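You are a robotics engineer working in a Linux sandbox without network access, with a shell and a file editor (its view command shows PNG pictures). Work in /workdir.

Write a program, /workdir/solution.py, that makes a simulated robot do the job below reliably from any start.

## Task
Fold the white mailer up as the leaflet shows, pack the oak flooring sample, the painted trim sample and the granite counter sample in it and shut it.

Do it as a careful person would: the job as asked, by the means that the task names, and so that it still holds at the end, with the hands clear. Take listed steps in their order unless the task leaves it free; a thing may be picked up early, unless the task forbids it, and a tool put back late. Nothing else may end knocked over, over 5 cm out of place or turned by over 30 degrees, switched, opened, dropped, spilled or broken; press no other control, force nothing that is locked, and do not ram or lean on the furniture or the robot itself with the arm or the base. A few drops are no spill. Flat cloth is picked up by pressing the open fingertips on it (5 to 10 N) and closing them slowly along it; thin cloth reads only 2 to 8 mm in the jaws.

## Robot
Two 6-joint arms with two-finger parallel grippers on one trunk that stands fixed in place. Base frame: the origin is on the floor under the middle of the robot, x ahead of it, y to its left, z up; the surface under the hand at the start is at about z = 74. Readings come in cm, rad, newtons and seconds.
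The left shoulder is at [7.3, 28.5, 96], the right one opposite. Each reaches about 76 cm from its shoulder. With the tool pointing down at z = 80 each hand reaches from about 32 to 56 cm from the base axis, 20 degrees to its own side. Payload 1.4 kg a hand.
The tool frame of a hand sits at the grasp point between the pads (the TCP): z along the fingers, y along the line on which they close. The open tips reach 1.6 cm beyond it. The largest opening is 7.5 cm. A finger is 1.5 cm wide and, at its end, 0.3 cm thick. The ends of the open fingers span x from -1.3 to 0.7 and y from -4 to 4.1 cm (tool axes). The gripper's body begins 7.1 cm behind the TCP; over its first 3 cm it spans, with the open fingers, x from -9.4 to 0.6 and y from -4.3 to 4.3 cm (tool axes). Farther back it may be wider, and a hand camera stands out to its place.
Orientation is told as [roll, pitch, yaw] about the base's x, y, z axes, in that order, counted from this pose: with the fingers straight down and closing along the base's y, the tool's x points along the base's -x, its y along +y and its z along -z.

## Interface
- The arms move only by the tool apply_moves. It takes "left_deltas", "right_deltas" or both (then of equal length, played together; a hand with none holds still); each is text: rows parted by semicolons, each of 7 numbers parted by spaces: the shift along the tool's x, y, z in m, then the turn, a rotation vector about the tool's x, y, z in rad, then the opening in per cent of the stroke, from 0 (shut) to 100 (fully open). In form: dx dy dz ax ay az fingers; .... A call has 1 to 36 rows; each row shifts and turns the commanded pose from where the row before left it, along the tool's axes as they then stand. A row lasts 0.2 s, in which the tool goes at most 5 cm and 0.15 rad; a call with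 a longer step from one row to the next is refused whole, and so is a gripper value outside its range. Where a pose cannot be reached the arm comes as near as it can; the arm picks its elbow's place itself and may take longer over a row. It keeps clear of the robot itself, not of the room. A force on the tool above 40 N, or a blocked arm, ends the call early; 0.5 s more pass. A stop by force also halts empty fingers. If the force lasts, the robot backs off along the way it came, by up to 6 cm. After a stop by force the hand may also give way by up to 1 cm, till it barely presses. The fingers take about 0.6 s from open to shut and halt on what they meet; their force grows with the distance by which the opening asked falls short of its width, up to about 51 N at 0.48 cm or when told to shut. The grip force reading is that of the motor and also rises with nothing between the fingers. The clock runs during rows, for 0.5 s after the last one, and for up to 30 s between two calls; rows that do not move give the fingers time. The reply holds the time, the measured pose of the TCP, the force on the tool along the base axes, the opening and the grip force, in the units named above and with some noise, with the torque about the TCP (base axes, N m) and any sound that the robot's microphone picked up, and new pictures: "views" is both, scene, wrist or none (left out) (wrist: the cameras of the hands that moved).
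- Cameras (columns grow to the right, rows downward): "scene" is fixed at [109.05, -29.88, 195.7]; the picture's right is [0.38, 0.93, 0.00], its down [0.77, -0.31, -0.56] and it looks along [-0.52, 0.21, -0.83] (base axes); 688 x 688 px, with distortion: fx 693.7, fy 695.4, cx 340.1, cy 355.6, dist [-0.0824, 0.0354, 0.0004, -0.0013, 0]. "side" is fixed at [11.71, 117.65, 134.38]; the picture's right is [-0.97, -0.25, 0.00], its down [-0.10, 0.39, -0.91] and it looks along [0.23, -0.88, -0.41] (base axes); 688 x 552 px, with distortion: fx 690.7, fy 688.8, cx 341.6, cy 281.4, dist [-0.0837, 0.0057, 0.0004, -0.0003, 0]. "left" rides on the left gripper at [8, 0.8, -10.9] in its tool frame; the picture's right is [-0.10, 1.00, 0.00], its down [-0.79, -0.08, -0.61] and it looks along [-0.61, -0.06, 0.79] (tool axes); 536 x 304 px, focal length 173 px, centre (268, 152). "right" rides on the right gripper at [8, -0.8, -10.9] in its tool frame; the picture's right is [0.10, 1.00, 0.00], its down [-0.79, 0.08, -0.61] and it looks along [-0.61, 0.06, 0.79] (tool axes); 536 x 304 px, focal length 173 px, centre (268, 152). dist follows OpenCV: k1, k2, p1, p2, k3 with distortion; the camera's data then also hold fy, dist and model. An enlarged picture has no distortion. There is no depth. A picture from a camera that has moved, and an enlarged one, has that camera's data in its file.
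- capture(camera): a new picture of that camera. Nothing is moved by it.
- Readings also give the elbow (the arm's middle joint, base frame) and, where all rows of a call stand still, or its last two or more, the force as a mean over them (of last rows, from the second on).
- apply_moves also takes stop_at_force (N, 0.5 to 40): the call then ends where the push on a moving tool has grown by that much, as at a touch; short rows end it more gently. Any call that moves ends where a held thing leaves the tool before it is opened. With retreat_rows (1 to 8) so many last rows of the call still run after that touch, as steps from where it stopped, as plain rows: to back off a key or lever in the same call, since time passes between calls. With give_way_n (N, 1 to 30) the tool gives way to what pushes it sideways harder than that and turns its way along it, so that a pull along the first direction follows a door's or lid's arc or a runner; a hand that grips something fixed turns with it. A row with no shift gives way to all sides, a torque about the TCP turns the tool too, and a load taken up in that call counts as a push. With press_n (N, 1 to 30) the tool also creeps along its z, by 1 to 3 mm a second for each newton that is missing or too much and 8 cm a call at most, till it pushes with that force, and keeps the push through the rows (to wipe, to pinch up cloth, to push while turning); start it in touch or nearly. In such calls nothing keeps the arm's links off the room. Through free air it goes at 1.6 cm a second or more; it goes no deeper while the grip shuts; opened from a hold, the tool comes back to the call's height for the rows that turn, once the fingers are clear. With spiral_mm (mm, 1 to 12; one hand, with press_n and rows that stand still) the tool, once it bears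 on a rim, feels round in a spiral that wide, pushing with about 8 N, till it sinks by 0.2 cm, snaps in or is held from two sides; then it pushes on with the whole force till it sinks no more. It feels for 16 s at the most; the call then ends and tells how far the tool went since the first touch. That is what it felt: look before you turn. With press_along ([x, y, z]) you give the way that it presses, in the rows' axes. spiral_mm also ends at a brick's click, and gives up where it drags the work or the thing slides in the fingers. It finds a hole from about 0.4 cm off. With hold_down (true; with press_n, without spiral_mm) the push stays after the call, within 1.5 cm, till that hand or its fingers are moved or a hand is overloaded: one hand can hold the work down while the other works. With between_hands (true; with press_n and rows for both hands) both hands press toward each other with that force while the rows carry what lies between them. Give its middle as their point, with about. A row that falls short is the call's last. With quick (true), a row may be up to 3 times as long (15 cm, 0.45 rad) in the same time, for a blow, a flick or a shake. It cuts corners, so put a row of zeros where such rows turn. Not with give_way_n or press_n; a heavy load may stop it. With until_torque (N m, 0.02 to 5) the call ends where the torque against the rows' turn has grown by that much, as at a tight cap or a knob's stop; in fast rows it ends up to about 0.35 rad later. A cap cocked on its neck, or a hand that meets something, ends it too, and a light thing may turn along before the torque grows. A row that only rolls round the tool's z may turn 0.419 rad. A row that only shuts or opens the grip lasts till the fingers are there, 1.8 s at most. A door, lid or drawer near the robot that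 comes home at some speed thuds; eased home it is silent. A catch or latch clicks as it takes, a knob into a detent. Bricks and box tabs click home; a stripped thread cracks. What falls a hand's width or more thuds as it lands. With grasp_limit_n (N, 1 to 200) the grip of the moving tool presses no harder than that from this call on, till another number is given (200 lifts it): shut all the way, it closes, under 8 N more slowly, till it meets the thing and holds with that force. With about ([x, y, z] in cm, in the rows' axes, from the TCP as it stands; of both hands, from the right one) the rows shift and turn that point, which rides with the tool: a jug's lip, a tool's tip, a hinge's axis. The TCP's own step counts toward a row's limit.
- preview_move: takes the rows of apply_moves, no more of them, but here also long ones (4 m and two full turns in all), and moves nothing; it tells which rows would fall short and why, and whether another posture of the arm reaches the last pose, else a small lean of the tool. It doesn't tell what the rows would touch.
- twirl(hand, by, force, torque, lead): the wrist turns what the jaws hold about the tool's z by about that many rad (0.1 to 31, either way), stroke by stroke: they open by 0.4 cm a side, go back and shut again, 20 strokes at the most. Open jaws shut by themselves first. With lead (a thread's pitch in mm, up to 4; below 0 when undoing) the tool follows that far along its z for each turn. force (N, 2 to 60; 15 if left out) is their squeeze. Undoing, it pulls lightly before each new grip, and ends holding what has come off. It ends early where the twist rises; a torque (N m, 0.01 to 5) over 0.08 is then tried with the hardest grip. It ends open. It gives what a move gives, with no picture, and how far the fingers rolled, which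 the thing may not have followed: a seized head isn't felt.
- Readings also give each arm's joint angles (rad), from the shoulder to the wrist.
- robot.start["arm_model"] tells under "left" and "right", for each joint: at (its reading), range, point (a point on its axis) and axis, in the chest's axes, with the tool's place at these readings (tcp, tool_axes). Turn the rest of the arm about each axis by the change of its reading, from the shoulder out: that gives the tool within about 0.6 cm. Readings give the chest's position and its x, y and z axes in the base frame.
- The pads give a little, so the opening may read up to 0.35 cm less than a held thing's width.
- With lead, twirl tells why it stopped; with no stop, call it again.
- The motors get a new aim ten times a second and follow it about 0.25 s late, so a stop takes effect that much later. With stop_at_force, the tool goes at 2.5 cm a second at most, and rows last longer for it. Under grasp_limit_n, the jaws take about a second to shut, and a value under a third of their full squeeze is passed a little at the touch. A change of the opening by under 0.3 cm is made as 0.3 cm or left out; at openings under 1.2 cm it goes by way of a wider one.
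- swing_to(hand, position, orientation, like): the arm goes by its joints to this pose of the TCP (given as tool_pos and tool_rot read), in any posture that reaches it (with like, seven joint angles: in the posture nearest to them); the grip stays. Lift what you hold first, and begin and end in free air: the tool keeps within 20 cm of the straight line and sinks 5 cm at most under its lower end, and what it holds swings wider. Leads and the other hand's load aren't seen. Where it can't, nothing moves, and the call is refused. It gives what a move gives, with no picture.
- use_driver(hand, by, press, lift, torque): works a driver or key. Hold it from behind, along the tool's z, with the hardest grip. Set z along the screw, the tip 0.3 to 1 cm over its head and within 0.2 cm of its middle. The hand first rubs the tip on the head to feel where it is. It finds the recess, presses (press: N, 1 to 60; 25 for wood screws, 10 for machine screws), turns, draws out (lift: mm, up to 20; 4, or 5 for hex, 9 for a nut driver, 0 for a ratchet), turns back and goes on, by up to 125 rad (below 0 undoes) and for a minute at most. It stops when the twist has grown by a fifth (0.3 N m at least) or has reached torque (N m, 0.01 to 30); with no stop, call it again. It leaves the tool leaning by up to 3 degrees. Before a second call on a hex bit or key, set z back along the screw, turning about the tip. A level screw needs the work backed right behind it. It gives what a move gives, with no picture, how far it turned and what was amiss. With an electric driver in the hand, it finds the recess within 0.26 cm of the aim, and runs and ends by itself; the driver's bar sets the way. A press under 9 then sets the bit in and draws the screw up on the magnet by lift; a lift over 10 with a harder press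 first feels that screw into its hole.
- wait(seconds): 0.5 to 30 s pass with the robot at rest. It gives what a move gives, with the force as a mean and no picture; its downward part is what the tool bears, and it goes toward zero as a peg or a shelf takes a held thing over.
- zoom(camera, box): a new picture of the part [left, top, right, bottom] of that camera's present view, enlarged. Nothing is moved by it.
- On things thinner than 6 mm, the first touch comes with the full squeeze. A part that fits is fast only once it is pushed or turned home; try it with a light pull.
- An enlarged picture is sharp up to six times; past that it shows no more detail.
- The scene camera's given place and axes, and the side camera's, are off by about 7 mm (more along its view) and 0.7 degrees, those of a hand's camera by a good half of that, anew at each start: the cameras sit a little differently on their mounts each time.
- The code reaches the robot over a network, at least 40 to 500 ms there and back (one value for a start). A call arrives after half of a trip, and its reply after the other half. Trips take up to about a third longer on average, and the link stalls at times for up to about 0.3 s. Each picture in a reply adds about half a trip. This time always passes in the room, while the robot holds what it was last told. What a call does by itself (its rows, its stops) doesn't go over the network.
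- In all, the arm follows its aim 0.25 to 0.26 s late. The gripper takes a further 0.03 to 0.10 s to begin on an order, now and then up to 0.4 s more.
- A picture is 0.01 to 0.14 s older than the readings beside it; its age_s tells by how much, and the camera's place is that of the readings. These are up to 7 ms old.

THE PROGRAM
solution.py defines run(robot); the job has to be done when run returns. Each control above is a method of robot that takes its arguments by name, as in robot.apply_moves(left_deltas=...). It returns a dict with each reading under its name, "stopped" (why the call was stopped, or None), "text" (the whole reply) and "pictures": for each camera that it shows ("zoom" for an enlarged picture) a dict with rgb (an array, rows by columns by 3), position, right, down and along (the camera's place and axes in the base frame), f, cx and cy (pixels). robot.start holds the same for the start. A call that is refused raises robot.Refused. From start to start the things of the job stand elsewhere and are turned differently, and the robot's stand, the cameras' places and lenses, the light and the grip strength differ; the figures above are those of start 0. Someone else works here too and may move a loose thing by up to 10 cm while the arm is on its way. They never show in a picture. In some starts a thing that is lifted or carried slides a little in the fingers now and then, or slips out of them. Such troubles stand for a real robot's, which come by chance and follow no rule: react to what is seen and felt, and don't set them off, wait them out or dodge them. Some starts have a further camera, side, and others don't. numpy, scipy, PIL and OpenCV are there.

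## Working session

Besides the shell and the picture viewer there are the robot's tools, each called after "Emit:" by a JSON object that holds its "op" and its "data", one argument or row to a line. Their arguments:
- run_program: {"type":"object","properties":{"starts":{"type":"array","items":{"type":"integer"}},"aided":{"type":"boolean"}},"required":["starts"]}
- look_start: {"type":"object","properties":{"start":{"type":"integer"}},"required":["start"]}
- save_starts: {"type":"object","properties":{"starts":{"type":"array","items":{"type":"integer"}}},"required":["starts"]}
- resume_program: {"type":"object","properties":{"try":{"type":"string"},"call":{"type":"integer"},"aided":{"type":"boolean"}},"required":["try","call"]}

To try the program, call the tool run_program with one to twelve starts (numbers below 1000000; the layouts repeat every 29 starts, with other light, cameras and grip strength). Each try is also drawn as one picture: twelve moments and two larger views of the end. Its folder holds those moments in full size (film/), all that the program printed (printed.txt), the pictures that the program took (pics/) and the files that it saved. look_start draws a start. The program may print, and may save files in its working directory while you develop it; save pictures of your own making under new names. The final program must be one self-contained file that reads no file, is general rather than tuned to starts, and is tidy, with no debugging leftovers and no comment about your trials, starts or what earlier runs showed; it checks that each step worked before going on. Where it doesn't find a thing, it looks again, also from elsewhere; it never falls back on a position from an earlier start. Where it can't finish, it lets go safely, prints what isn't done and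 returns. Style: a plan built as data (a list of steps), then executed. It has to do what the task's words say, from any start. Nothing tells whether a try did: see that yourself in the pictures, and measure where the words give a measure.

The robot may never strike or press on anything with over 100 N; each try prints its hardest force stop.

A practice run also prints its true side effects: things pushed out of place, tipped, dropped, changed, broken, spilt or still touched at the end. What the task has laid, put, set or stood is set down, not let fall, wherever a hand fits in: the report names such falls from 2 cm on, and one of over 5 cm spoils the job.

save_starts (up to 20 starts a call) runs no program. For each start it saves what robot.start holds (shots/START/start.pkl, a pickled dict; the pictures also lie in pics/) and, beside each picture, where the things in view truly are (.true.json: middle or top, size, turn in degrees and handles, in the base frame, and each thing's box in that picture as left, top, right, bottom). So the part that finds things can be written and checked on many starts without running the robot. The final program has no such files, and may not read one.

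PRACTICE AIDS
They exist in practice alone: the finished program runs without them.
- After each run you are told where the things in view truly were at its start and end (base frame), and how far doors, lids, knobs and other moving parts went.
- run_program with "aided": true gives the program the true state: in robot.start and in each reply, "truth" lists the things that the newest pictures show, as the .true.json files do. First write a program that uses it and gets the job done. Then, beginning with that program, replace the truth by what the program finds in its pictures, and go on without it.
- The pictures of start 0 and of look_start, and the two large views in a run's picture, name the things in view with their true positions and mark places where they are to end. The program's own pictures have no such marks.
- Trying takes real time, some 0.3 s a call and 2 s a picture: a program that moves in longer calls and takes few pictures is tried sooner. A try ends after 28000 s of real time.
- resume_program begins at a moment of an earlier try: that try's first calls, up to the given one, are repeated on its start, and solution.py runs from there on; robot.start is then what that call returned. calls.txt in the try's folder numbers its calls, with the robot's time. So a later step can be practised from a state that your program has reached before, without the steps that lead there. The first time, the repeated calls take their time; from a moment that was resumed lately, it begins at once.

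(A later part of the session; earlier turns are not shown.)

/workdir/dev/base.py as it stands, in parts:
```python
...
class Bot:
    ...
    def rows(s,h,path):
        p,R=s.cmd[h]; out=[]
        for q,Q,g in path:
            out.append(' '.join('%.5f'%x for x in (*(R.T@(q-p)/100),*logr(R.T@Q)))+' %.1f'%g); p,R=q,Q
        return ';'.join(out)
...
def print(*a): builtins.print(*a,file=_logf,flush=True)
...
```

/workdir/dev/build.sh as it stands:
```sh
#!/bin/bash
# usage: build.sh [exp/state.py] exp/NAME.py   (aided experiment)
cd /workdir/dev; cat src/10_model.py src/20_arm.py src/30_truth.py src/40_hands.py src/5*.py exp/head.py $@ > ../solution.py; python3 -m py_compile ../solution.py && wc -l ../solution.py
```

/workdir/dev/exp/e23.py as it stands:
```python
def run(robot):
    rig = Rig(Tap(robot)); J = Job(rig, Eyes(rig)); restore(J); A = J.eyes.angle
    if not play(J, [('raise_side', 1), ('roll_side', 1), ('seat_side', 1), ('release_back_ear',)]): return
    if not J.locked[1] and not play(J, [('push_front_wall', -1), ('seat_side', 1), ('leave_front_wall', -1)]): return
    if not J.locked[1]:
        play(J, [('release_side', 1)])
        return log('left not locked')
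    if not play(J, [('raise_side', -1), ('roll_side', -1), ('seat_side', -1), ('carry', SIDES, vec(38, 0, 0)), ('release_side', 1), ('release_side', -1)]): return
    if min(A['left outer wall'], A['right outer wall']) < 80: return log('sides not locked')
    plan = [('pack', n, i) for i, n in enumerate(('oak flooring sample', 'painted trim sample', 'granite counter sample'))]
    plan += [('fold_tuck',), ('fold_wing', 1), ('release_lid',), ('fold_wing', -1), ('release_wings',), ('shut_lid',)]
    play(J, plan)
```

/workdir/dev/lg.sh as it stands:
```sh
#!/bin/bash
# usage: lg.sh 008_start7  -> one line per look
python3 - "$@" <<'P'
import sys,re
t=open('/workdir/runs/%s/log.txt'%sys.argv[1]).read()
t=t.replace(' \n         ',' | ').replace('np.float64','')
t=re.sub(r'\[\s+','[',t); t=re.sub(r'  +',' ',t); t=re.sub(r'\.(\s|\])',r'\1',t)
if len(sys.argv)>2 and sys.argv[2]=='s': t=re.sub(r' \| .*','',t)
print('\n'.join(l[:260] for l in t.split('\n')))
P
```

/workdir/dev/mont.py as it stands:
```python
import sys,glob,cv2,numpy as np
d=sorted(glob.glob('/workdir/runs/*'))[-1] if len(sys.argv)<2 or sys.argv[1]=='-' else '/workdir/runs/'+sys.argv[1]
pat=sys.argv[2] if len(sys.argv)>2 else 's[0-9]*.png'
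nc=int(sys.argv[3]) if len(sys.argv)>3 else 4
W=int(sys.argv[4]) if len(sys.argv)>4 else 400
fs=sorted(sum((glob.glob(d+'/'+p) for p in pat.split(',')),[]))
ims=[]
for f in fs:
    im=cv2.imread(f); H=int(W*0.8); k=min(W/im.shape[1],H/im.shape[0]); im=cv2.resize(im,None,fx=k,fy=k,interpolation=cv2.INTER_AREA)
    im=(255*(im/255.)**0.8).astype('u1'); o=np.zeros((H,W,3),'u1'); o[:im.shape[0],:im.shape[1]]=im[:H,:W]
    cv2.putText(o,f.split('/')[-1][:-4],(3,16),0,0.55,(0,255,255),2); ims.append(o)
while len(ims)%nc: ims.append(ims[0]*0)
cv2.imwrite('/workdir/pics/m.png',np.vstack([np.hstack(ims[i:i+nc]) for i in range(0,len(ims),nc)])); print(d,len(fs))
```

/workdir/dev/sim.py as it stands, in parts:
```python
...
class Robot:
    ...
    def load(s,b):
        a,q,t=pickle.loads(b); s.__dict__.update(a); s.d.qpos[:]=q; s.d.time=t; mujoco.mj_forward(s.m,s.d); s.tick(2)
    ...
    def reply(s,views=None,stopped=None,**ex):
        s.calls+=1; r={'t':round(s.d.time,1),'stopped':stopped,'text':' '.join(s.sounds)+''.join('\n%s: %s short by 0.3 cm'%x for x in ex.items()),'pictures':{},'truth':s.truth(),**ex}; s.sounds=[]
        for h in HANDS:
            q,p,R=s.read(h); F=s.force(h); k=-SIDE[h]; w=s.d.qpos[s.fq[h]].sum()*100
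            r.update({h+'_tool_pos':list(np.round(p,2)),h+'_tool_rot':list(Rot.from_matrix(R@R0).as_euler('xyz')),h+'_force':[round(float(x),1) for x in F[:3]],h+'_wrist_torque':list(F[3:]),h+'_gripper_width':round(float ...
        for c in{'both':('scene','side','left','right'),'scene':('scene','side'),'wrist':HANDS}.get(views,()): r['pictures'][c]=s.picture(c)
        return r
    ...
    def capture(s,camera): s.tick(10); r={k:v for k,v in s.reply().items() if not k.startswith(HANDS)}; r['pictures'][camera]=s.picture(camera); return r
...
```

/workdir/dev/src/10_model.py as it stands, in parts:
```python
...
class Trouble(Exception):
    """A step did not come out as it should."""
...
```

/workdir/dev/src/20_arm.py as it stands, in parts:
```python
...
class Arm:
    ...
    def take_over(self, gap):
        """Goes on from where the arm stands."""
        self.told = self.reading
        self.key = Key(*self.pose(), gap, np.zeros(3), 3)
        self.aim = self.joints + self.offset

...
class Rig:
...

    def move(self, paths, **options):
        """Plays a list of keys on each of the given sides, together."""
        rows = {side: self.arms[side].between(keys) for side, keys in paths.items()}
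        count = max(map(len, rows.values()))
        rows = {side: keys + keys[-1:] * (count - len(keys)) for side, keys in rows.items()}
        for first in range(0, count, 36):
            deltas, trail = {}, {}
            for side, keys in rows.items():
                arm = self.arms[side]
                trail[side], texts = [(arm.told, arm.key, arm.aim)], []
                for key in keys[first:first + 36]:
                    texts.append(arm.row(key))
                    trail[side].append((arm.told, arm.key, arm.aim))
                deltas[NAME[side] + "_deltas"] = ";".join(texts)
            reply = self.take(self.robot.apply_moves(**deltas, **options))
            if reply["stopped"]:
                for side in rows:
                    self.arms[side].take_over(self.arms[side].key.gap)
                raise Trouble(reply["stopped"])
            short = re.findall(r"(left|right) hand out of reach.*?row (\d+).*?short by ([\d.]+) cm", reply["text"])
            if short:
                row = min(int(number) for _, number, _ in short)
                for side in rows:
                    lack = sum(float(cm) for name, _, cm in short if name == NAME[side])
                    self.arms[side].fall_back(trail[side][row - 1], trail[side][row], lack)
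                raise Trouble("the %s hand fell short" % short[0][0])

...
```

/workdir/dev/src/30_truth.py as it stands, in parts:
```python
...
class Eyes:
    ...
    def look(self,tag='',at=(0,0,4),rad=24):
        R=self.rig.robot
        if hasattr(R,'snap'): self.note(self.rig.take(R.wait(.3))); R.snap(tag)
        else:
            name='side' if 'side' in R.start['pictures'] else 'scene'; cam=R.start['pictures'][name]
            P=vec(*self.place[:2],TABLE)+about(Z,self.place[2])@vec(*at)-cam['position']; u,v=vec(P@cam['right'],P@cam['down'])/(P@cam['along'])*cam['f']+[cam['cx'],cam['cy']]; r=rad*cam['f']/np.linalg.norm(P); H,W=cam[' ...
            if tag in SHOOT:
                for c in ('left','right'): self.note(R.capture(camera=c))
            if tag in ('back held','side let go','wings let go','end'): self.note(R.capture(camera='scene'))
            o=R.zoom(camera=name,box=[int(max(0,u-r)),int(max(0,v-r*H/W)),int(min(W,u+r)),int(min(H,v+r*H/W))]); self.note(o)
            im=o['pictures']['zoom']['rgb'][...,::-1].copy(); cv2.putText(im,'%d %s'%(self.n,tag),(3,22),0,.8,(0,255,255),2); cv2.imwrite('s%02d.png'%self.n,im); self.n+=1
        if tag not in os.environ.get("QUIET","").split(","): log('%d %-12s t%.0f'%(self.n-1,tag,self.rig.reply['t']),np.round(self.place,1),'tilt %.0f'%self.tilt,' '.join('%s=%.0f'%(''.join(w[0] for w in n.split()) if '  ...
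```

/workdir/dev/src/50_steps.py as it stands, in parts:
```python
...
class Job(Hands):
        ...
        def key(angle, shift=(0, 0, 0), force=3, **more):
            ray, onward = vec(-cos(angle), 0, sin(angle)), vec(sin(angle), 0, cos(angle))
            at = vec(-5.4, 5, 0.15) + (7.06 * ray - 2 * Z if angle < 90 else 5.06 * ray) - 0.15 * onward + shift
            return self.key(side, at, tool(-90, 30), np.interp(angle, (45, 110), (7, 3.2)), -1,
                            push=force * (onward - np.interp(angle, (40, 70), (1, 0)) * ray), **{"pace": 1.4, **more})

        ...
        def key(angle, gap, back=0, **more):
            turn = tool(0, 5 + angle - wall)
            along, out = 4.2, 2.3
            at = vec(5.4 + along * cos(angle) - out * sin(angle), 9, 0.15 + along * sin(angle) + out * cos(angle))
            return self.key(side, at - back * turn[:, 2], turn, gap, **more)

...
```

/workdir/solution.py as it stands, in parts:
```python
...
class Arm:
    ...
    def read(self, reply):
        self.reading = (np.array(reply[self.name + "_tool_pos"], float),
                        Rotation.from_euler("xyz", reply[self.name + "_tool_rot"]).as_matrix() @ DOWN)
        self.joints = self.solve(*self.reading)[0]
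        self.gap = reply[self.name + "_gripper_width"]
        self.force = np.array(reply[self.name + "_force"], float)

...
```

```bash
cd /workdir/dev; python3 - <<'P'
p='src/30_truth.py'; t=open(p).read()
t=t.replace("""            name='side' if 'side' in R.start['pictures'] else 'scene'; cam=R.start['pictures'][name]
""","""            if not hasattr(self,'fixed'):
                try: self.fixed='side',R.capture(camera='side')['pictures']['side']
                except R.Refused: self.fixed='scene',R.capture(camera='scene')['pictures']['scene']
            name,cam=self.fixed
""")
open(p,'w').write(t)
P
./build.sh exp/state.py exp/e23.py; grep -n "self.fixed" ../solution.py; python3 -c "
import pickle
r=pickle.load(open('/workdir/runs/024_start25/rec.pkl','rb')); print(r[0][2].keys(), r[0][3].keys())"
```

```text
840 ../solution.py
306:                try: self.fixed='side',R.capture(camera='side')['pictures']['side']
307:                except R.Refused: self.fixed='scene',R.capture(camera='scene')['pictures']['scene']
308:            name,cam=self.fixed
dict_keys(['stopped', 'text', 't', 'left_tool_pos', 'left_tool_rot', 'left_force', 'left_wrist_torque', 'left_gripper_width', 'left_gripper_force', 'left_joint angles', 'left_elbow', 'right_tool_pos', 'right_tool_rot', 'right_force', 'right_wrist_torque', 'right_gripper_width', 'right_gripper_force', 'right_joint angles', 'right_elbow', 'chest position', 'chest axes', '3.67 times; it has an f, cx and cy of its own', 'truth', 'arm_model']) dict_keys([])
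```

Emit:
{"op": "resume_program", "data": {
  "try": "023_start25",
  "call": 114,
  "aided": true
}}

```text
start 25: the program ran to its end; ended at 196 s after 16 calls; force stops 0; side effects: sample box right back ear is still touched; sample box left side is still touched; sample box left inner is still touched; picture: runs/025_start25/film.png
truly, at the start (base frame, cm): white mailer middle [39.4, 3.9, 74.1], turned -99.0 degrees; oak flooring sample middle [41.2, 39.4, 74.8], turned 143.0 degrees; white mailer inside top [39.8, 3.9, 74.3], turned -99.0 degrees; painted trim sample middle [52.7, -32.2, 74.8], turned 8.0 degrees; granite counter sample middle [55.7, -18.2, 74.8], turned 105.0 degrees; white mailer left front ear middle [32.4, 16.5, 74.1], turned to -0.0 degrees (shut 90.0, open 0.0); white mailer front wall middle [30.6, 5.2, 74.1], turned to 0.0 degrees (shut 90.0, open 0.0); white mailer left outer wall middle [41.3, 16.7, 74.1], turned to -0.0 degrees (shut 90.0, open 0.0); white mailer left wall top middle [41.9, 20.5, 74.1], turned to 0.0 degrees (shut 90.0, open 0.0); white mailer left inner wall middle [42.5, 24.3, 74.1], turned to 0.0 degrees (shut 90.0, open 0.0); white mailer right front ear middle [29.0, -6.0, 74.1], turned to -0.0 degrees (shut 90.0, open 0.0); white mailer left back ear middle [49.8, 13.9, 74.1], turned to 0.0 degrees (shut 90.0, open 0.0); white mailer back wall middle [48.3, 2.6, 74.1], turned to -0.0 degrees (shut 90.0, open 0.0); white mailer right outer wall middle [37.5, -8.8, 74.1], turned to -0.0 degrees (shut 90.0, open 0.0); white mailer right wall top middle [36.9, -12.7, 74.1], turned to 0.0 degrees (shut 90.0, open 0.0); white mailer right back ear middle [46.4, -8.7, 74.1], turned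 to 0.0 degrees (shut 90.0, open 0.0)
truly, at the end (base frame, cm): white mailer middle [38.3, 1.2, 74.3], turned -92.0 degrees; oak flooring sample middle [41.2, 39.4, 74.8], turned 143.0 degrees; painted trim sample middle [52.7, -32.2, 74.8], turned 8.0 degrees; granite counter sample middle [55.7, -18.2, 74.8], turned 105.0 degrees; white mailer left outer wall middle [38.6, 10.5, 77.9], turned to 90.3 degrees (shut 90.0, open 0.0); white mailer left inner wall middle [38.5, 9.5, 78.4], turned to 122.5 degrees (shut 90.0, open 0.0); white mailer right back ear middle [40.8, -7.9, 77.8], turned to 89.0 degrees (shut 90.0, open 0.0); white mailer left back ear middle [41.6, 10.1, 77.9], turned to 90.3 degrees (shut 90.0, open 0.0); white mailer left wall top middle [38.4, 10.2, 81.7], turned to 49.2 degrees (shut 90.0, open 0.0); white mailer left front ear middle [35.0, 10.3, 78.0], turned to 89.9 degrees (shut 90.0, open 0.0); white mailer right front ear middle [34.0, -8.4, 77.9], turned to 70.1 degrees (shut 90.0, open 0.0); white mailer right outer wall middle [37.7, -11.7, 74.3], turned to 0.1 degrees (shut 90.0, open 0.0); white mailer right lid wing middle [42.9, -9.8, 86.8], turned to 0.0 degrees (shut 90.0, open 0.0); white mailer right wall top middle [37.6, -15.6, 74.4], turned to 9.2 degrees (shut 90.0, open 0.0); white mailer back wall middle [43.6, 1.0, 78.1], turned to 89.5 degrees (shut 90.0, open 0.0); white mailer left lid wing middle [43.8, 11.8, 86.8], turned to 0.8 degrees (shut 90.0, open 0.0)
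truly, parts that move: white mailer left front ear turns from 90 (shut) to 0 (open) degrees: -0 at the start, -0 to 91.3 on the way, 89.9 at the end; white mailer front wall turns from 90 (shut) to 0 (open) degrees: 0 at the start, 0 to 80.7 on the way, 80.7 at the end; white mailer left outer wall turns from 90 (shut) to 0 (open) degrees: -0 at the start, -0 to 90.3 on the way, 90.3 at the end; white mailer left wall top turns from 90 (shut) to 0 (open) degrees: 0 at the start, 0 to 49.2 on the way, 49.2 at the end; white mailer left inner wall turns from 90 (shut) to 0 (open) degrees: 0 at the start, 0 to 122.6 on the way, 122.5 at the end; white mailer right front ear turns from 90 (shut) to 0 (open) degrees: -0 at the start, -0 to 70.1 on the way, 70.1 at the end; white mailer left back ear turns from 90 (shut) to 0 (open) degrees: 0 at the start, 0 to 90.4 on the way, 90.3 at the end; white mailer back wall turns from 90 (shut) to 0 (open) degrees: -0 at the start, -0 to 90.2 on the way, 89.5 at the end
```

```bash
cd /workdir/dev; ./lg.sh 025_start25; python3 mont.py 025_start25 's*.png' 2 700
```

```text
== raise_side [1] call 0
0 outer half t185 [37.7 1.4 -1 ] tilt 1 fw=81 bw=90 lfe=91 lbe=88 low=23 lwt=12 liw=40 rfe=70 rbe=90 rwt=9 riw=37 | l tip [2.1 18.5 1.7] gap 0.00 F [0 1 1] r tip [3.3 -8.9 3.8] gap 0.22 F [2 0 6]
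1 outer up t190 [37.7 1.4 -2 ] tilt 1 low=79 lwt=16 liw=54 | l tip [1.6 8.6 8 ] gap 6.48 F [0 2 -2] r tip [3.5 -8.8 3.7] gap 0.22 F [1 1 4]
== roll_side [1] call 10
2 inner down t192 [37.8 1.3 -2 ] tilt 0 lbe=90 low=90 lwt=28 liw=93 | l tip [2 7.3 5.6] gap 4.43 F [-3 2 2] r tip [3.3 -8.8 3.8] gap 0.22 F [1 1 6]
 call 15 stopped in row 7 (left hand): the held thing left the tool; the commanded pose is now the measured one
TROUBLE stopped in row 7 (left hand): the held thing left the tool; the commanded pose is now the measured one
 left [2.05 8.71 2.61] [-0.3 0.3 0.6] [-0.66 0.44 2.35 -0.3 -0.4 -0.51]
 right [3.87 8.96 4.17] [-0.1 0.6 0.1] [0.75 0.47 2.29 -0.31 0.55 0.52]
3 TROUBLE t195 [38.3 1.2 -2 ] tilt 2 lwt=49 liw=123 | l tip [1.6 8.8 2.6] gap 1.58 F [-0 0 1] r tip [3.4 -8.9 4.2] gap 0.22 F [-0 1 0]

/workdir/runs/025_start25 4
```

View /workdir/pics/m.png

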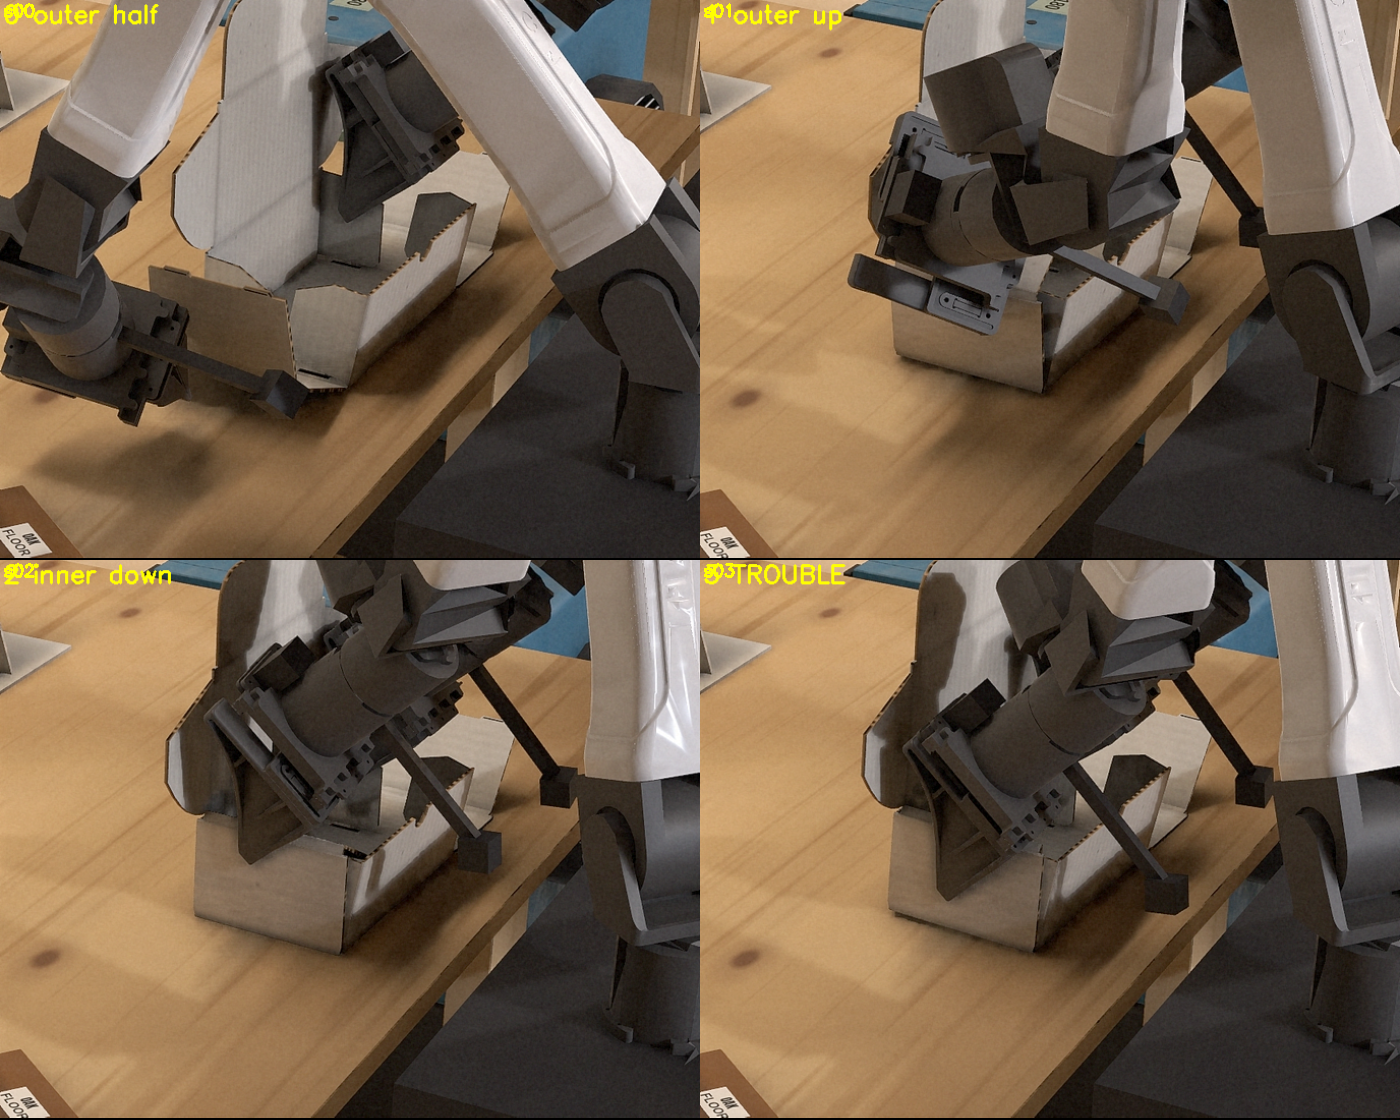

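```bash
cd /workdir/dev; python3 - <<'P'
p='src/20_arm.py'; t=open(p).read()
t=t.replace('''    def move(self, paths, **options):
        """Plays a list of keys on each of the given sides, together."""
''','''    def move(self, paths, carrying=False, **options):
        """Plays a list of keys on each of the given sides, together.

        Card that gives way in the jaws ends a call like a lost load; unless a load is carried, the move goes on.
        """
''')
t=t.replace('''                    self.arms[side].take_over(self.arms[side].key.gap)
                raise Trouble(reply["stopped"])
''','''                    self.arms[side].take_over(self.arms[side].key.gap)
                given = re.search(r"row (\\d+).*held thing left", reply["stopped"])
                if carrying or not given:
                    raise Trouble(reply["stopped"])
                done = min(first + int(given[1]), count - 1)
                for side, keys in rows.items():
                    self.arms[side].key = keys[done]
                return self.move({side: keys[done:] for side, keys in rows.items()}, count == 1, **options)
''')
open(p,'w').write(t)
P
grep -n "held thing" -B8 -A10 src/20_arm.py; ./build.sh exp/state.py exp/e23.py
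```

```text
157-                for key in keys[first:first + 36]:
158-                    texts.append(arm.row(key))
159-                    trail[side].append((arm.told, arm.key, arm.aim))
160-                deltas[NAME[side] + "_deltas"] = ";".join(texts)
161-            reply = self.take(self.robot.apply_moves(**deltas, **options))
162-            if reply["stopped"]:
163-                for side in rows:
164-                    self.arms[side].take_over(self.arms[side].key.gap)
165:                given = re.search(r"row (\d+).*held thing left", reply["stopped"])
166-                if carrying or not given:
167-                    raise Trouble(reply["stopped"])
168-                done = min(first + int(given[1]), count - 1)
169-                for side, keys in rows.items():
170-                    self.arms[side].key = keys[done]
171-                return self.move({side: keys[done:] for side, keys in rows.items()}, count == 1, **options)
172-            short = re.findall(r"(left|right) hand out of reach.*?row (\d+).*?short by ([\d.]+) cm", reply["text"])
173-            if short:
174-                row = min(int(number) for _, number, _ in short)
175-                for side in rows:
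849 ../solution.py
```

Emit:
{"op": "resume_program", "data": {
  "try": "023_start25",
  "call": 114,
  "aided": true
}}

```text
start 25: the program ran to its end; ended at 202 s after 27 calls; force stops 0; side effects: sample box right back ear is still touched; sample box left side is still touched; sample box left inner is still touched; sample box left roll is still touched; picture: runs/026_start25/film.png
truly, at the start (base frame, cm): white mailer middle [39.4, 3.9, 74.1], turned -99.0 degrees; oak flooring sample middle [41.2, 39.4, 74.8], turned 143.0 degrees; white mailer inside top [39.8, 3.9, 74.3], turned -99.0 degrees; painted trim sample middle [52.7, -32.2, 74.8], turned 8.0 degrees; granite counter sample middle [55.7, -18.2, 74.8], turned 105.0 degrees; white mailer left front ear middle [32.4, 16.5, 74.1], turned to -0.0 degrees (shut 90.0, open 0.0); white mailer front wall middle [30.6, 5.2, 74.1], turned to 0.0 degrees (shut 90.0, open 0.0); white mailer left outer wall middle [41.3, 16.7, 74.1], turned to -0.0 degrees (shut 90.0, open 0.0); white mailer left wall top middle [41.9, 20.5, 74.1], turned to 0.0 degrees (shut 90.0, open 0.0); white mailer left inner wall middle [42.5, 24.3, 74.1], turned to 0.0 degrees (shut 90.0, open 0.0); white mailer right front ear middle [29.0, -6.0, 74.1], turned to -0.0 degrees (shut 90.0, open 0.0); white mailer left back ear middle [49.8, 13.9, 74.1], turned to 0.0 degrees (shut 90.0, open 0.0); white mailer back wall middle [48.3, 2.6, 74.1], turned to -0.0 degrees (shut 90.0, open 0.0); white mailer right outer wall middle [37.5, -8.8, 74.1], turned to -0.0 degrees (shut 90.0, open 0.0); white mailer right wall top middle [36.9, -12.7, 74.1], turned to 0.0 degrees (shut 90.0, open 0.0); white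 mailer right back ear middle [46.4, -8.7, 74.1], turned to 0.0 degrees (shut 90.0, open 0.0)
truly, at the end (base frame, cm): white mailer middle [37.5, 1.0, 74.3], turned -89.0 degrees; oak flooring sample middle [41.2, 39.4, 74.8], turned 143.0 degrees; painted trim sample middle [52.7, -32.2, 74.8], turned 8.0 degrees; granite counter sample middle [55.7, -18.2, 74.8], turned 105.0 degrees; white mailer left outer wall middle [37.2, 10.3, 77.9], turned to 90.0 degrees (shut 90.0, open 0.0); white mailer left inner wall middle [37.2, 9.7, 78.1], turned to 111.4 degrees (shut 90.0, open 0.0); white mailer right back ear middle [40.6, -7.8, 77.8], turned to 92.5 degrees (shut 90.0, open 0.0); white mailer left back ear middle [40.2, 10.1, 77.8], turned to 89.6 degrees (shut 90.0, open 0.0); white mailer left front ear middle [33.6, 9.9, 77.9], turned to 89.7 degrees (shut 90.0, open 0.0); white mailer left wall top middle [37.1, 10.0, 81.5], turned to 68.5 degrees (shut 90.0, open 0.0); white mailer right front ear middle [34.0, -8.9, 77.9], turned to 70.1 degrees (shut 90.0, open 0.0); white mailer right outer wall middle [37.8, -11.9, 74.3], turned to -0.0 degrees (shut 90.0, open 0.0); white mailer right lid wing middle [42.9, -9.7, 86.7], turned to 0.0 degrees (shut 90.0, open 0.0); white mailer back wall middle [42.8, 1.1, 78.0], turned to 89.5 degrees (shut 90.0, open 0.0); white mailer right wall top middle [37.9, -15.8, 74.3], turned to 9.2 degrees (shut 90.0, open 0.0); white mailer left lid wing middle [42.4, 11.9, 86.7], turned to 0.8 degrees (shut 90.0, open 0.0)
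truly, parts that move: white mailer left front ear turns from 90 (shut) to 0 (open) degrees: -0 at the start, -0 to 91.3 on the way, 89.7 at the end; white mailer front wall turns from 90 (shut) to 0 (open) degrees: 0 at the start, 0 to 80.7 on the way, 80.7 at the end; white mailer left outer wall turns from 90 (shut) to 0 (open) degrees: -0 at the start, -0 to 90.5 on the way, 90 at the end; white mailer left wall top turns from 90 (shut) to 0 (open) degrees: 0 at the start, 0 to 68.5 on the way, 68.5 at the end; white mailer left inner wall turns from 90 (shut) to 0 (open) degrees: 0 at the start, 0 to 124 on the way, 111.4 at the end; white mailer right front ear turns from 90 (shut) to 0 (open) degrees: -0 at the start, -0 to 70.1 on the way, 70.1 at the end; white mailer left back ear turns from 90 (shut) to 0 (open) degrees: 0 at the start, 0 to 90.7 on the way, 89.6 at the end; white mailer back wall turns from 90 (shut) to 0 (open) degrees: -0 at the start, -0 to 90.1 on the way, 89.5 at the end
```

```bash
cd /workdir/dev; ./lg.sh 026_start25 | tail -n +6; python3 mont.py 026_start25 's0[3-9].png' 2 700
```

```text
3 clamped t195 [37.4 1 0 ] tilt 0 low=90 lwt=47 liw=123 | l tip [1.3 8.8 2 ] gap 1.74 F [2 -3 3] r tip [3.4 -8.7 3.8] gap 0.22 F [1 1 6]
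== seat_side [1] call 18
 call 19 stopped in row 3 (left hand): the held thing left the tool; the commanded pose is now the measured one
 seat 1.7 18 grip 0.1 False
4 pushed t198 [37.7 0.9 1 ] tilt 2 lfe=90 lwt=52 liw=120 | l tip [1.3 8.8 2.1] gap 1.71 F [4 -5 5] r tip [3.4 -8.8 4.1] gap 0.22 F [-2 -0 2]
 seat 1.3 14 grip 0.0 False
5 pushed t199 [37.5 1 1 ] tilt 1 lwt=65 liw=112 | l tip [0.9 9.1 1.7] gap 1.30 F [-2 1 15] r tip [3.6 -8.8 4.1] gap 0.22 F [0 0 -0]
 seat 0.95 14 grip 3.3 False
6 pushed t201 [37.5 1 1 ] tilt 1 lwt=68 | l tip [0.9 9.1 1.8] gap 0.99 F [2 -0 13] r tip [3.6 -8.8 4.1] gap 0.22 F [0 1 -0]
 call 26 left hand out of reach, approached as far as the arm can: row 2 (row 2: the arm would meet the robot's body; short by 2.6 cm and 0.087 rad)
TROUBLE the left hand fell short
 left [0.61 9.38 1.53] [1.8 -1 18.9] [-0.69 0.44 2.37 -0.23 -0.42 -0.57]
 right [3.56 8.8 4.11] [0 0.5 -0.5] [0.75 0.46 2.29 -0.3 0.55 0.52]
7 TROUBLE t202 [37.5 1 1 ] tilt 1 | l tip [0.6 9.4 1.5] gap 0.99 F [2 -1 19] r tip [3.6 -8.8 4.1] gap 0.22 F [0 0 -0]

/workdir/runs/026_start25 5
```

View /workdir/pics/m.png

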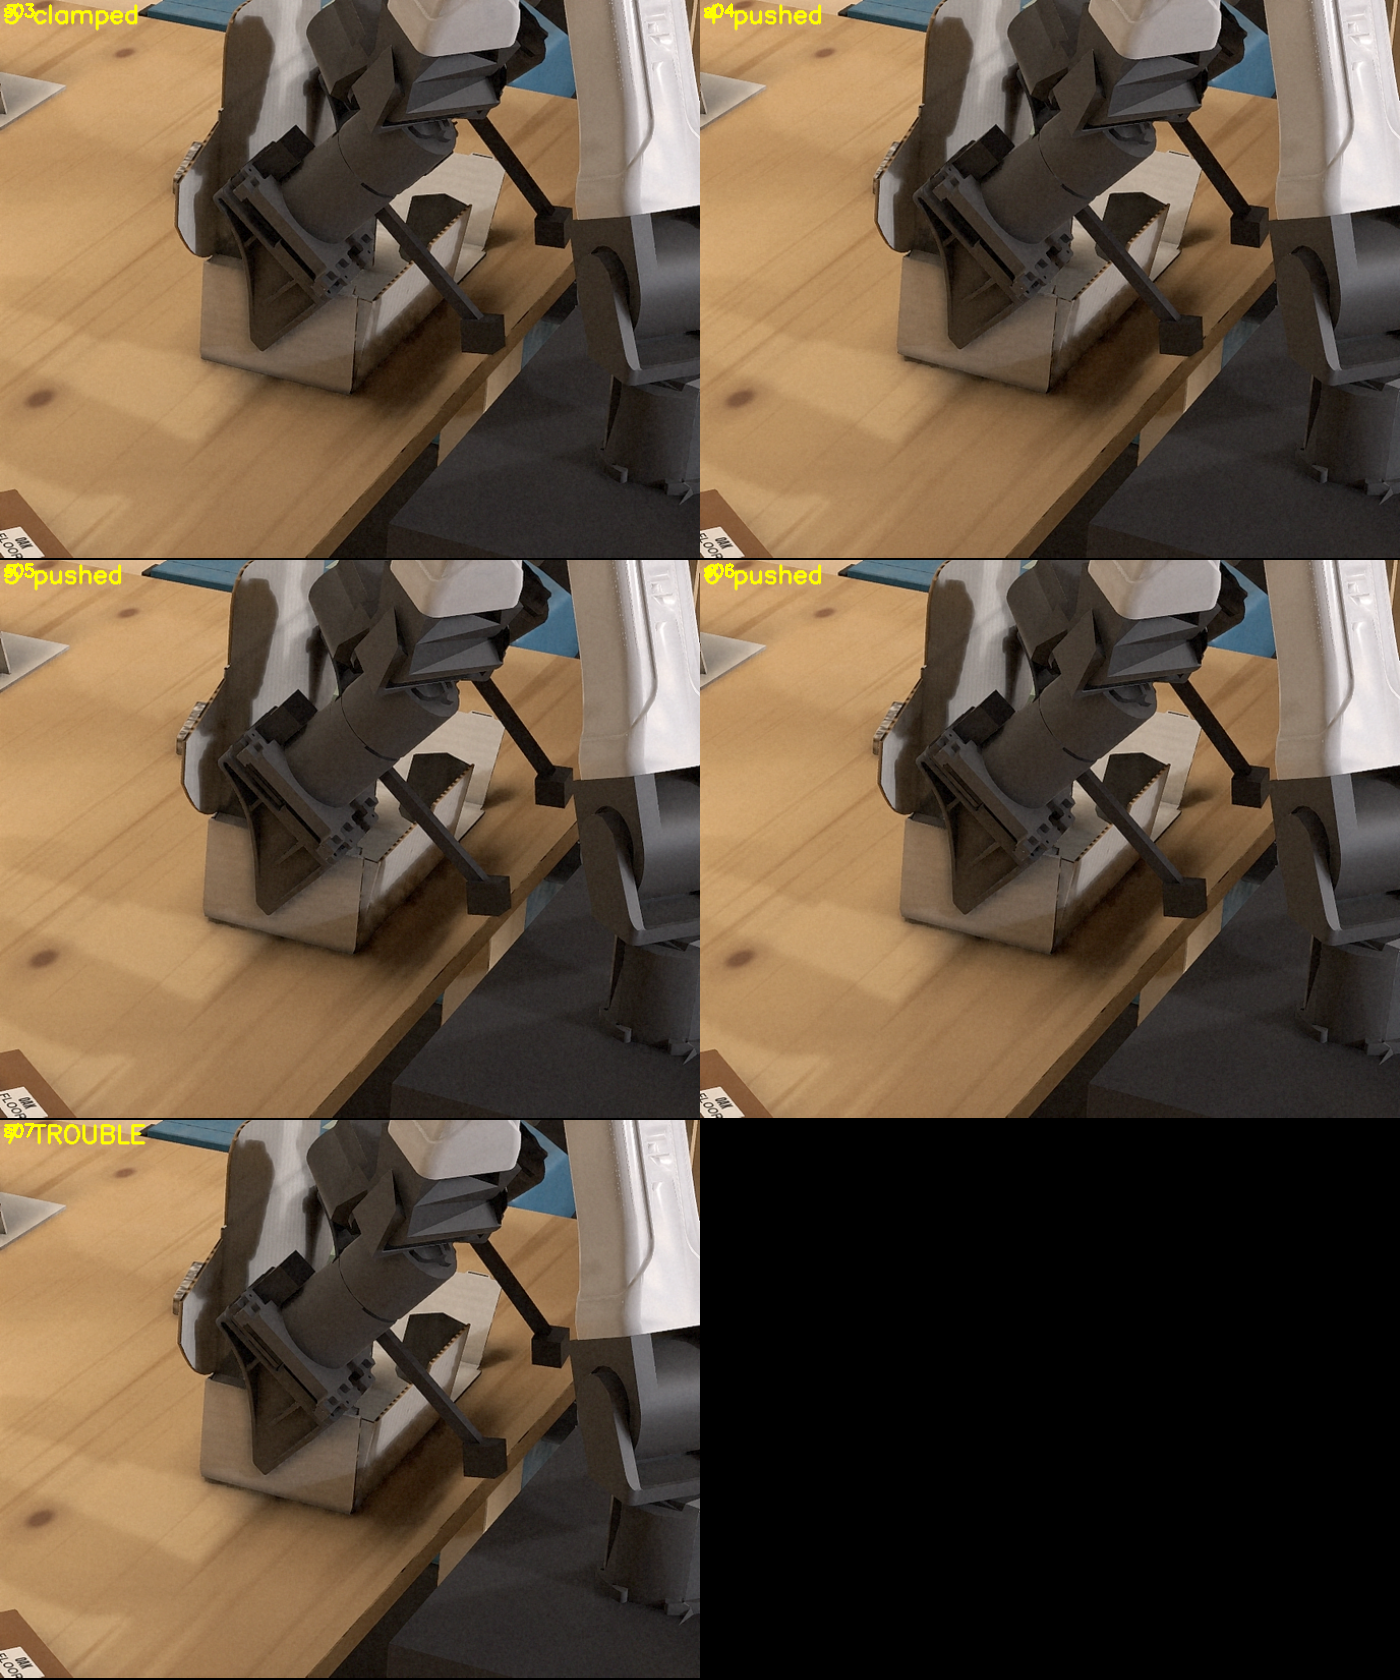

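```bash
cd /workdir/dev; cat pre.py; cat t.py; wc -l sim.py; grep -n "beam\|def " sim.py
```

```text
"""pre-flight: runs the built solution.py on the stand-in. usage: [RES=RUN:CALL] pre.py x y heading edge"""
import sys,os,pickle; sys.path.insert(0,'/workdir/dev'); import sim, numpy as np, mujoco
os.makedirs('/tmp/pre',exist_ok=True); os.chdir('/tmp/pre'); os.system('rm -f /tmp/pre/*')
a=[float(x) for x in sys.argv[1:]]
if os.environ.get('RES'):
    run,call=os.environ['RES'].split(':'); A,place,ang,S=pickle.load(open('/workdir/runs/%s/states.pkl'%run,'rb'))[int(call)]
    r=sim.Robot(box=place,edge=a[-1],samples={n:(*t['centre'][:2],t['yaw'],max(0,t['centre'][2]-74.8)) for n,t in S.items()})
    N={'fear':'front ear','bear':'back ear','outer':'outer wall','top':'wall top','inner':'inner wall','wing':'wing','front':'front wall','back':'back wall','lid':'lid','tuck':'tuck'}
    for i,n in enumerate(r.cn):
        v=ang[N[n] if n in N else {'L':'left ','R':'right '}[n[-1]]+N[n[:-1]]]; r.d.qpos[r.cq[i]]=np.radians(v); r.emax[i]=abs(v); r.set[i]=v if 'ear' in n or n=='front' or v<25 else .55*v
    for s,h in((1,'left'),(-1,'right')):
        r.d.qpos[r.qi[h]]=A[s]['joints']; r.d.qpos[r.fq[h]]=A[s]['gap']/200+.0006; r.cmd[h]=A[s]['told']; r.aim[h]=r.K[h].ik(*r.cmd[h])[0]; r.servo[h]=r.aim[h].copy(); r.g[h]=r.gs[h]=A[s]['key'][2]; r.lim[h]=8 if A[s]['gap']>.5 else 35
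    mujoco.mj_forward(r.m,r.d); r.tick(5); r.start=r.reply('both')
else: r=sim.Robot(box=a[:3],edge=a[3])
r.every=float(os.environ.get('FILM',0))
g={'__name__':'sol'}; exec(open('/workdir/solution.py').read(),g); g['run'](r)
os.system('cut -c1-170 log.txt | grep -v "^     " | tail -%s'%os.environ.get('N','12')); print(r.near)
if r.film: r.sheet(cols=6,size=320,film=r.film[::1+len(r.film)//37])
"""usage in scripts: from t import *; J=job(state or box...)"""
import sys,os,time,glob; sys.path.insert(0,'/workdir/dev')
import sim
from sim import pickle
def log(*a): print(*a)
def source(vis=False): return ''.join(open(f).read() for f in sorted(glob.glob('/workdir/dev/src/[1-5]*.py')) if ('truth' in f)<=(not vis) and ('eyes' in f)<=vis)
exec(source(os.environ.get('VIS')=='1'))
np.set_printoptions(suppress=True,precision=2,linewidth=200)
def job(state=None,**kw):
    r=sim.Robot(**kw)
    if state:
        r.load(open('/workdir/dev/st/%s.pk'%state,'rb').read()); r.start=r.reply('both')
    rig=Rig(r); J=Job(rig,Eyes(rig))
    if state:
        for s,a in pickle.load(open('/workdir/dev/st/%s.arm'%state,'rb')).items(): a['key']=Key(*a['key']); rig.arms[s].__dict__.update(a)
    return J,r
def keep(J,name):
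    os.makedirs('/workdir/dev/st',exist_ok=True); open('/workdir/dev/st/%s.pk'%name,'wb').write(J.rig.robot.save())
    pickle.dump({s:{**a.__dict__,'key':tuple(a.key)} for s,a in J.rig.arms.items()},open('/workdir/dev/st/%s.arm'%name,'wb'))
def do(J,name,*a):
    r=J.rig.robot; r.hits={}; r.near={}; t=r.d.time
    try: getattr(J,name)(*a)
    except Trouble as e: print('TROUBLE',e,[v for k,v in J.rig.reply.items() if 'reach' in k]); r.snap('TROUBLE'); return False
    finally:
        H={}
        for (a_,b),v in r.hits.items(): k=a_[0]+a_[2:] if a_[1] in 'pn' else a_; H[k+'>'+b]=max(H.get(k+'>'+b,0),v)
        print('==',name,a,'%.0fs'%(r.d.time-t),' '.join('%s:%s/%s/%s@%s'%(k,*v) for k,v in r.near.items()),'|',' '.join('%s %.0f'%x for x in H.items() if x[1]>.2))
    return True
252 sim.py
12:def boxv(x0,x1,y0,y1,z0,z1): return np.array([(x,y,z) for x in(x0,x1) for y in(y0,y1) for z in(z0,z1)],float)
13:def cyl(a,b,r,n=10):
19:    def __init__(s,box,samples,edge=26.,mu_card=.4,mu_pad=1.,mu_fin=1.,mu_table=.35):
21:        def G(name,v,col,attr=''):
23:        def arm(h):
45:        def panel(n,o0):
59:        st+=G('beam',boxv(-5,13,-38,38,85,91.5),(30,30,33),'contype="1" conaffinity="1"')+G('leaflet',[(edge+47+dx+t,y,z) for dx,z in((0,74),(9,100)) for t in(0,.5) for y in(0,45)],(220,215,205),'contype="1" conaffinity="7"')
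70:    def pose(s,n):
74:    def draw(s,pos,C,f,W,H,cx=None,cy=None,lines=True):
102:    def __init__(s,box=(38,0,0),samples=None,edge=26.,seed=0,err=0.,crease=.75,pics=False,**kw):
116:    def save(s): return pickle.dumps(({k:getattr(s,k) for k in s.STATE},s.d.qpos.copy(),s.d.time))
117:    def load(s,b):
119:    def angles(s): return dict(zip(s.cn,np.degrees(s.d.qpos[s.cq])))
120:    def tick(s,n=1):
149:    def snap(s,tag=''): s.film.append((s.d.time,tag,s.d.qpos.copy()))
150:    def touching(s):
154:            if ra or rb or 'leaflet' in(a,b) or 'beam' in(a,b):
157:    def gap(s,moving=HANDS):
158:        '''smallest gaps: hand-hand, hand-elbow, hand-beam; a moving arm at its commanded pose, the other as it stands'''
159:        best={'hh':(6,'',''),'el':(16,'',''),'beam':(6,'','')}; B=s.m.geom('beam').id; X=s.d.geom_xpos; rb=s.m.geom_rbound; q0=s.d.qpos.copy()
164:            P=[('hh',a,b) for a in s.own['left'] for b in s.own['right']]+[('beam',a,B) for k in HANDS for a in s.own[k]]+[('el',a,s.m.geom(o+n).id) for k,o in zip(HANDS,'rl') for a in s.own[k] for n in('up','elb') if s.m.geom(a).name[1:]!='fore']
170:    def dist(s,a,b):
174:    def read(s,h): q=s.d.qpos[s.qi[h]]-s.off[h]; return q,*s.K[h].fk(q)
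175:    def force(s,h):
177:    def truth(s):
183:    def camera(s,name):
190:    def picture(s,name,box=None):
195:    def reply(s,views=None,stopped=None,**ex):
202:    def apply_moves(s,left_deltas=None,right_deltas=None,views=None,stop_at_force=None,grasp_limit_n=None,quick=False):
236:    def wait(s,seconds): s.tick(int(seconds/.02)); return s.reply()
237:    def capture(s,camera): s.tick(10); r={k:v for k,v in s.reply().items() if not k.startswith(HANDS)}; r['pictures'][camera]=s.picture(camera); return r
238:    def zoom(s,camera,box): s.tick(10); r={k:v for k,v in s.reply().items() if not k.startswith(HANDS)}; r['pictures']['zoom']=s.picture(camera,box); return r
239:    def sheet(s,views=((-60,25),),cols=4,size=420,span=44,film=None,at=(0,0,6),out='/workdir/pics/m.png'):
245:                keep=s.w.faces; s.w.faces={k:v for k,v in keep.items() if k not in('beam','leaflet') and k[1:] not in('sh','up','elb','fore')}
```

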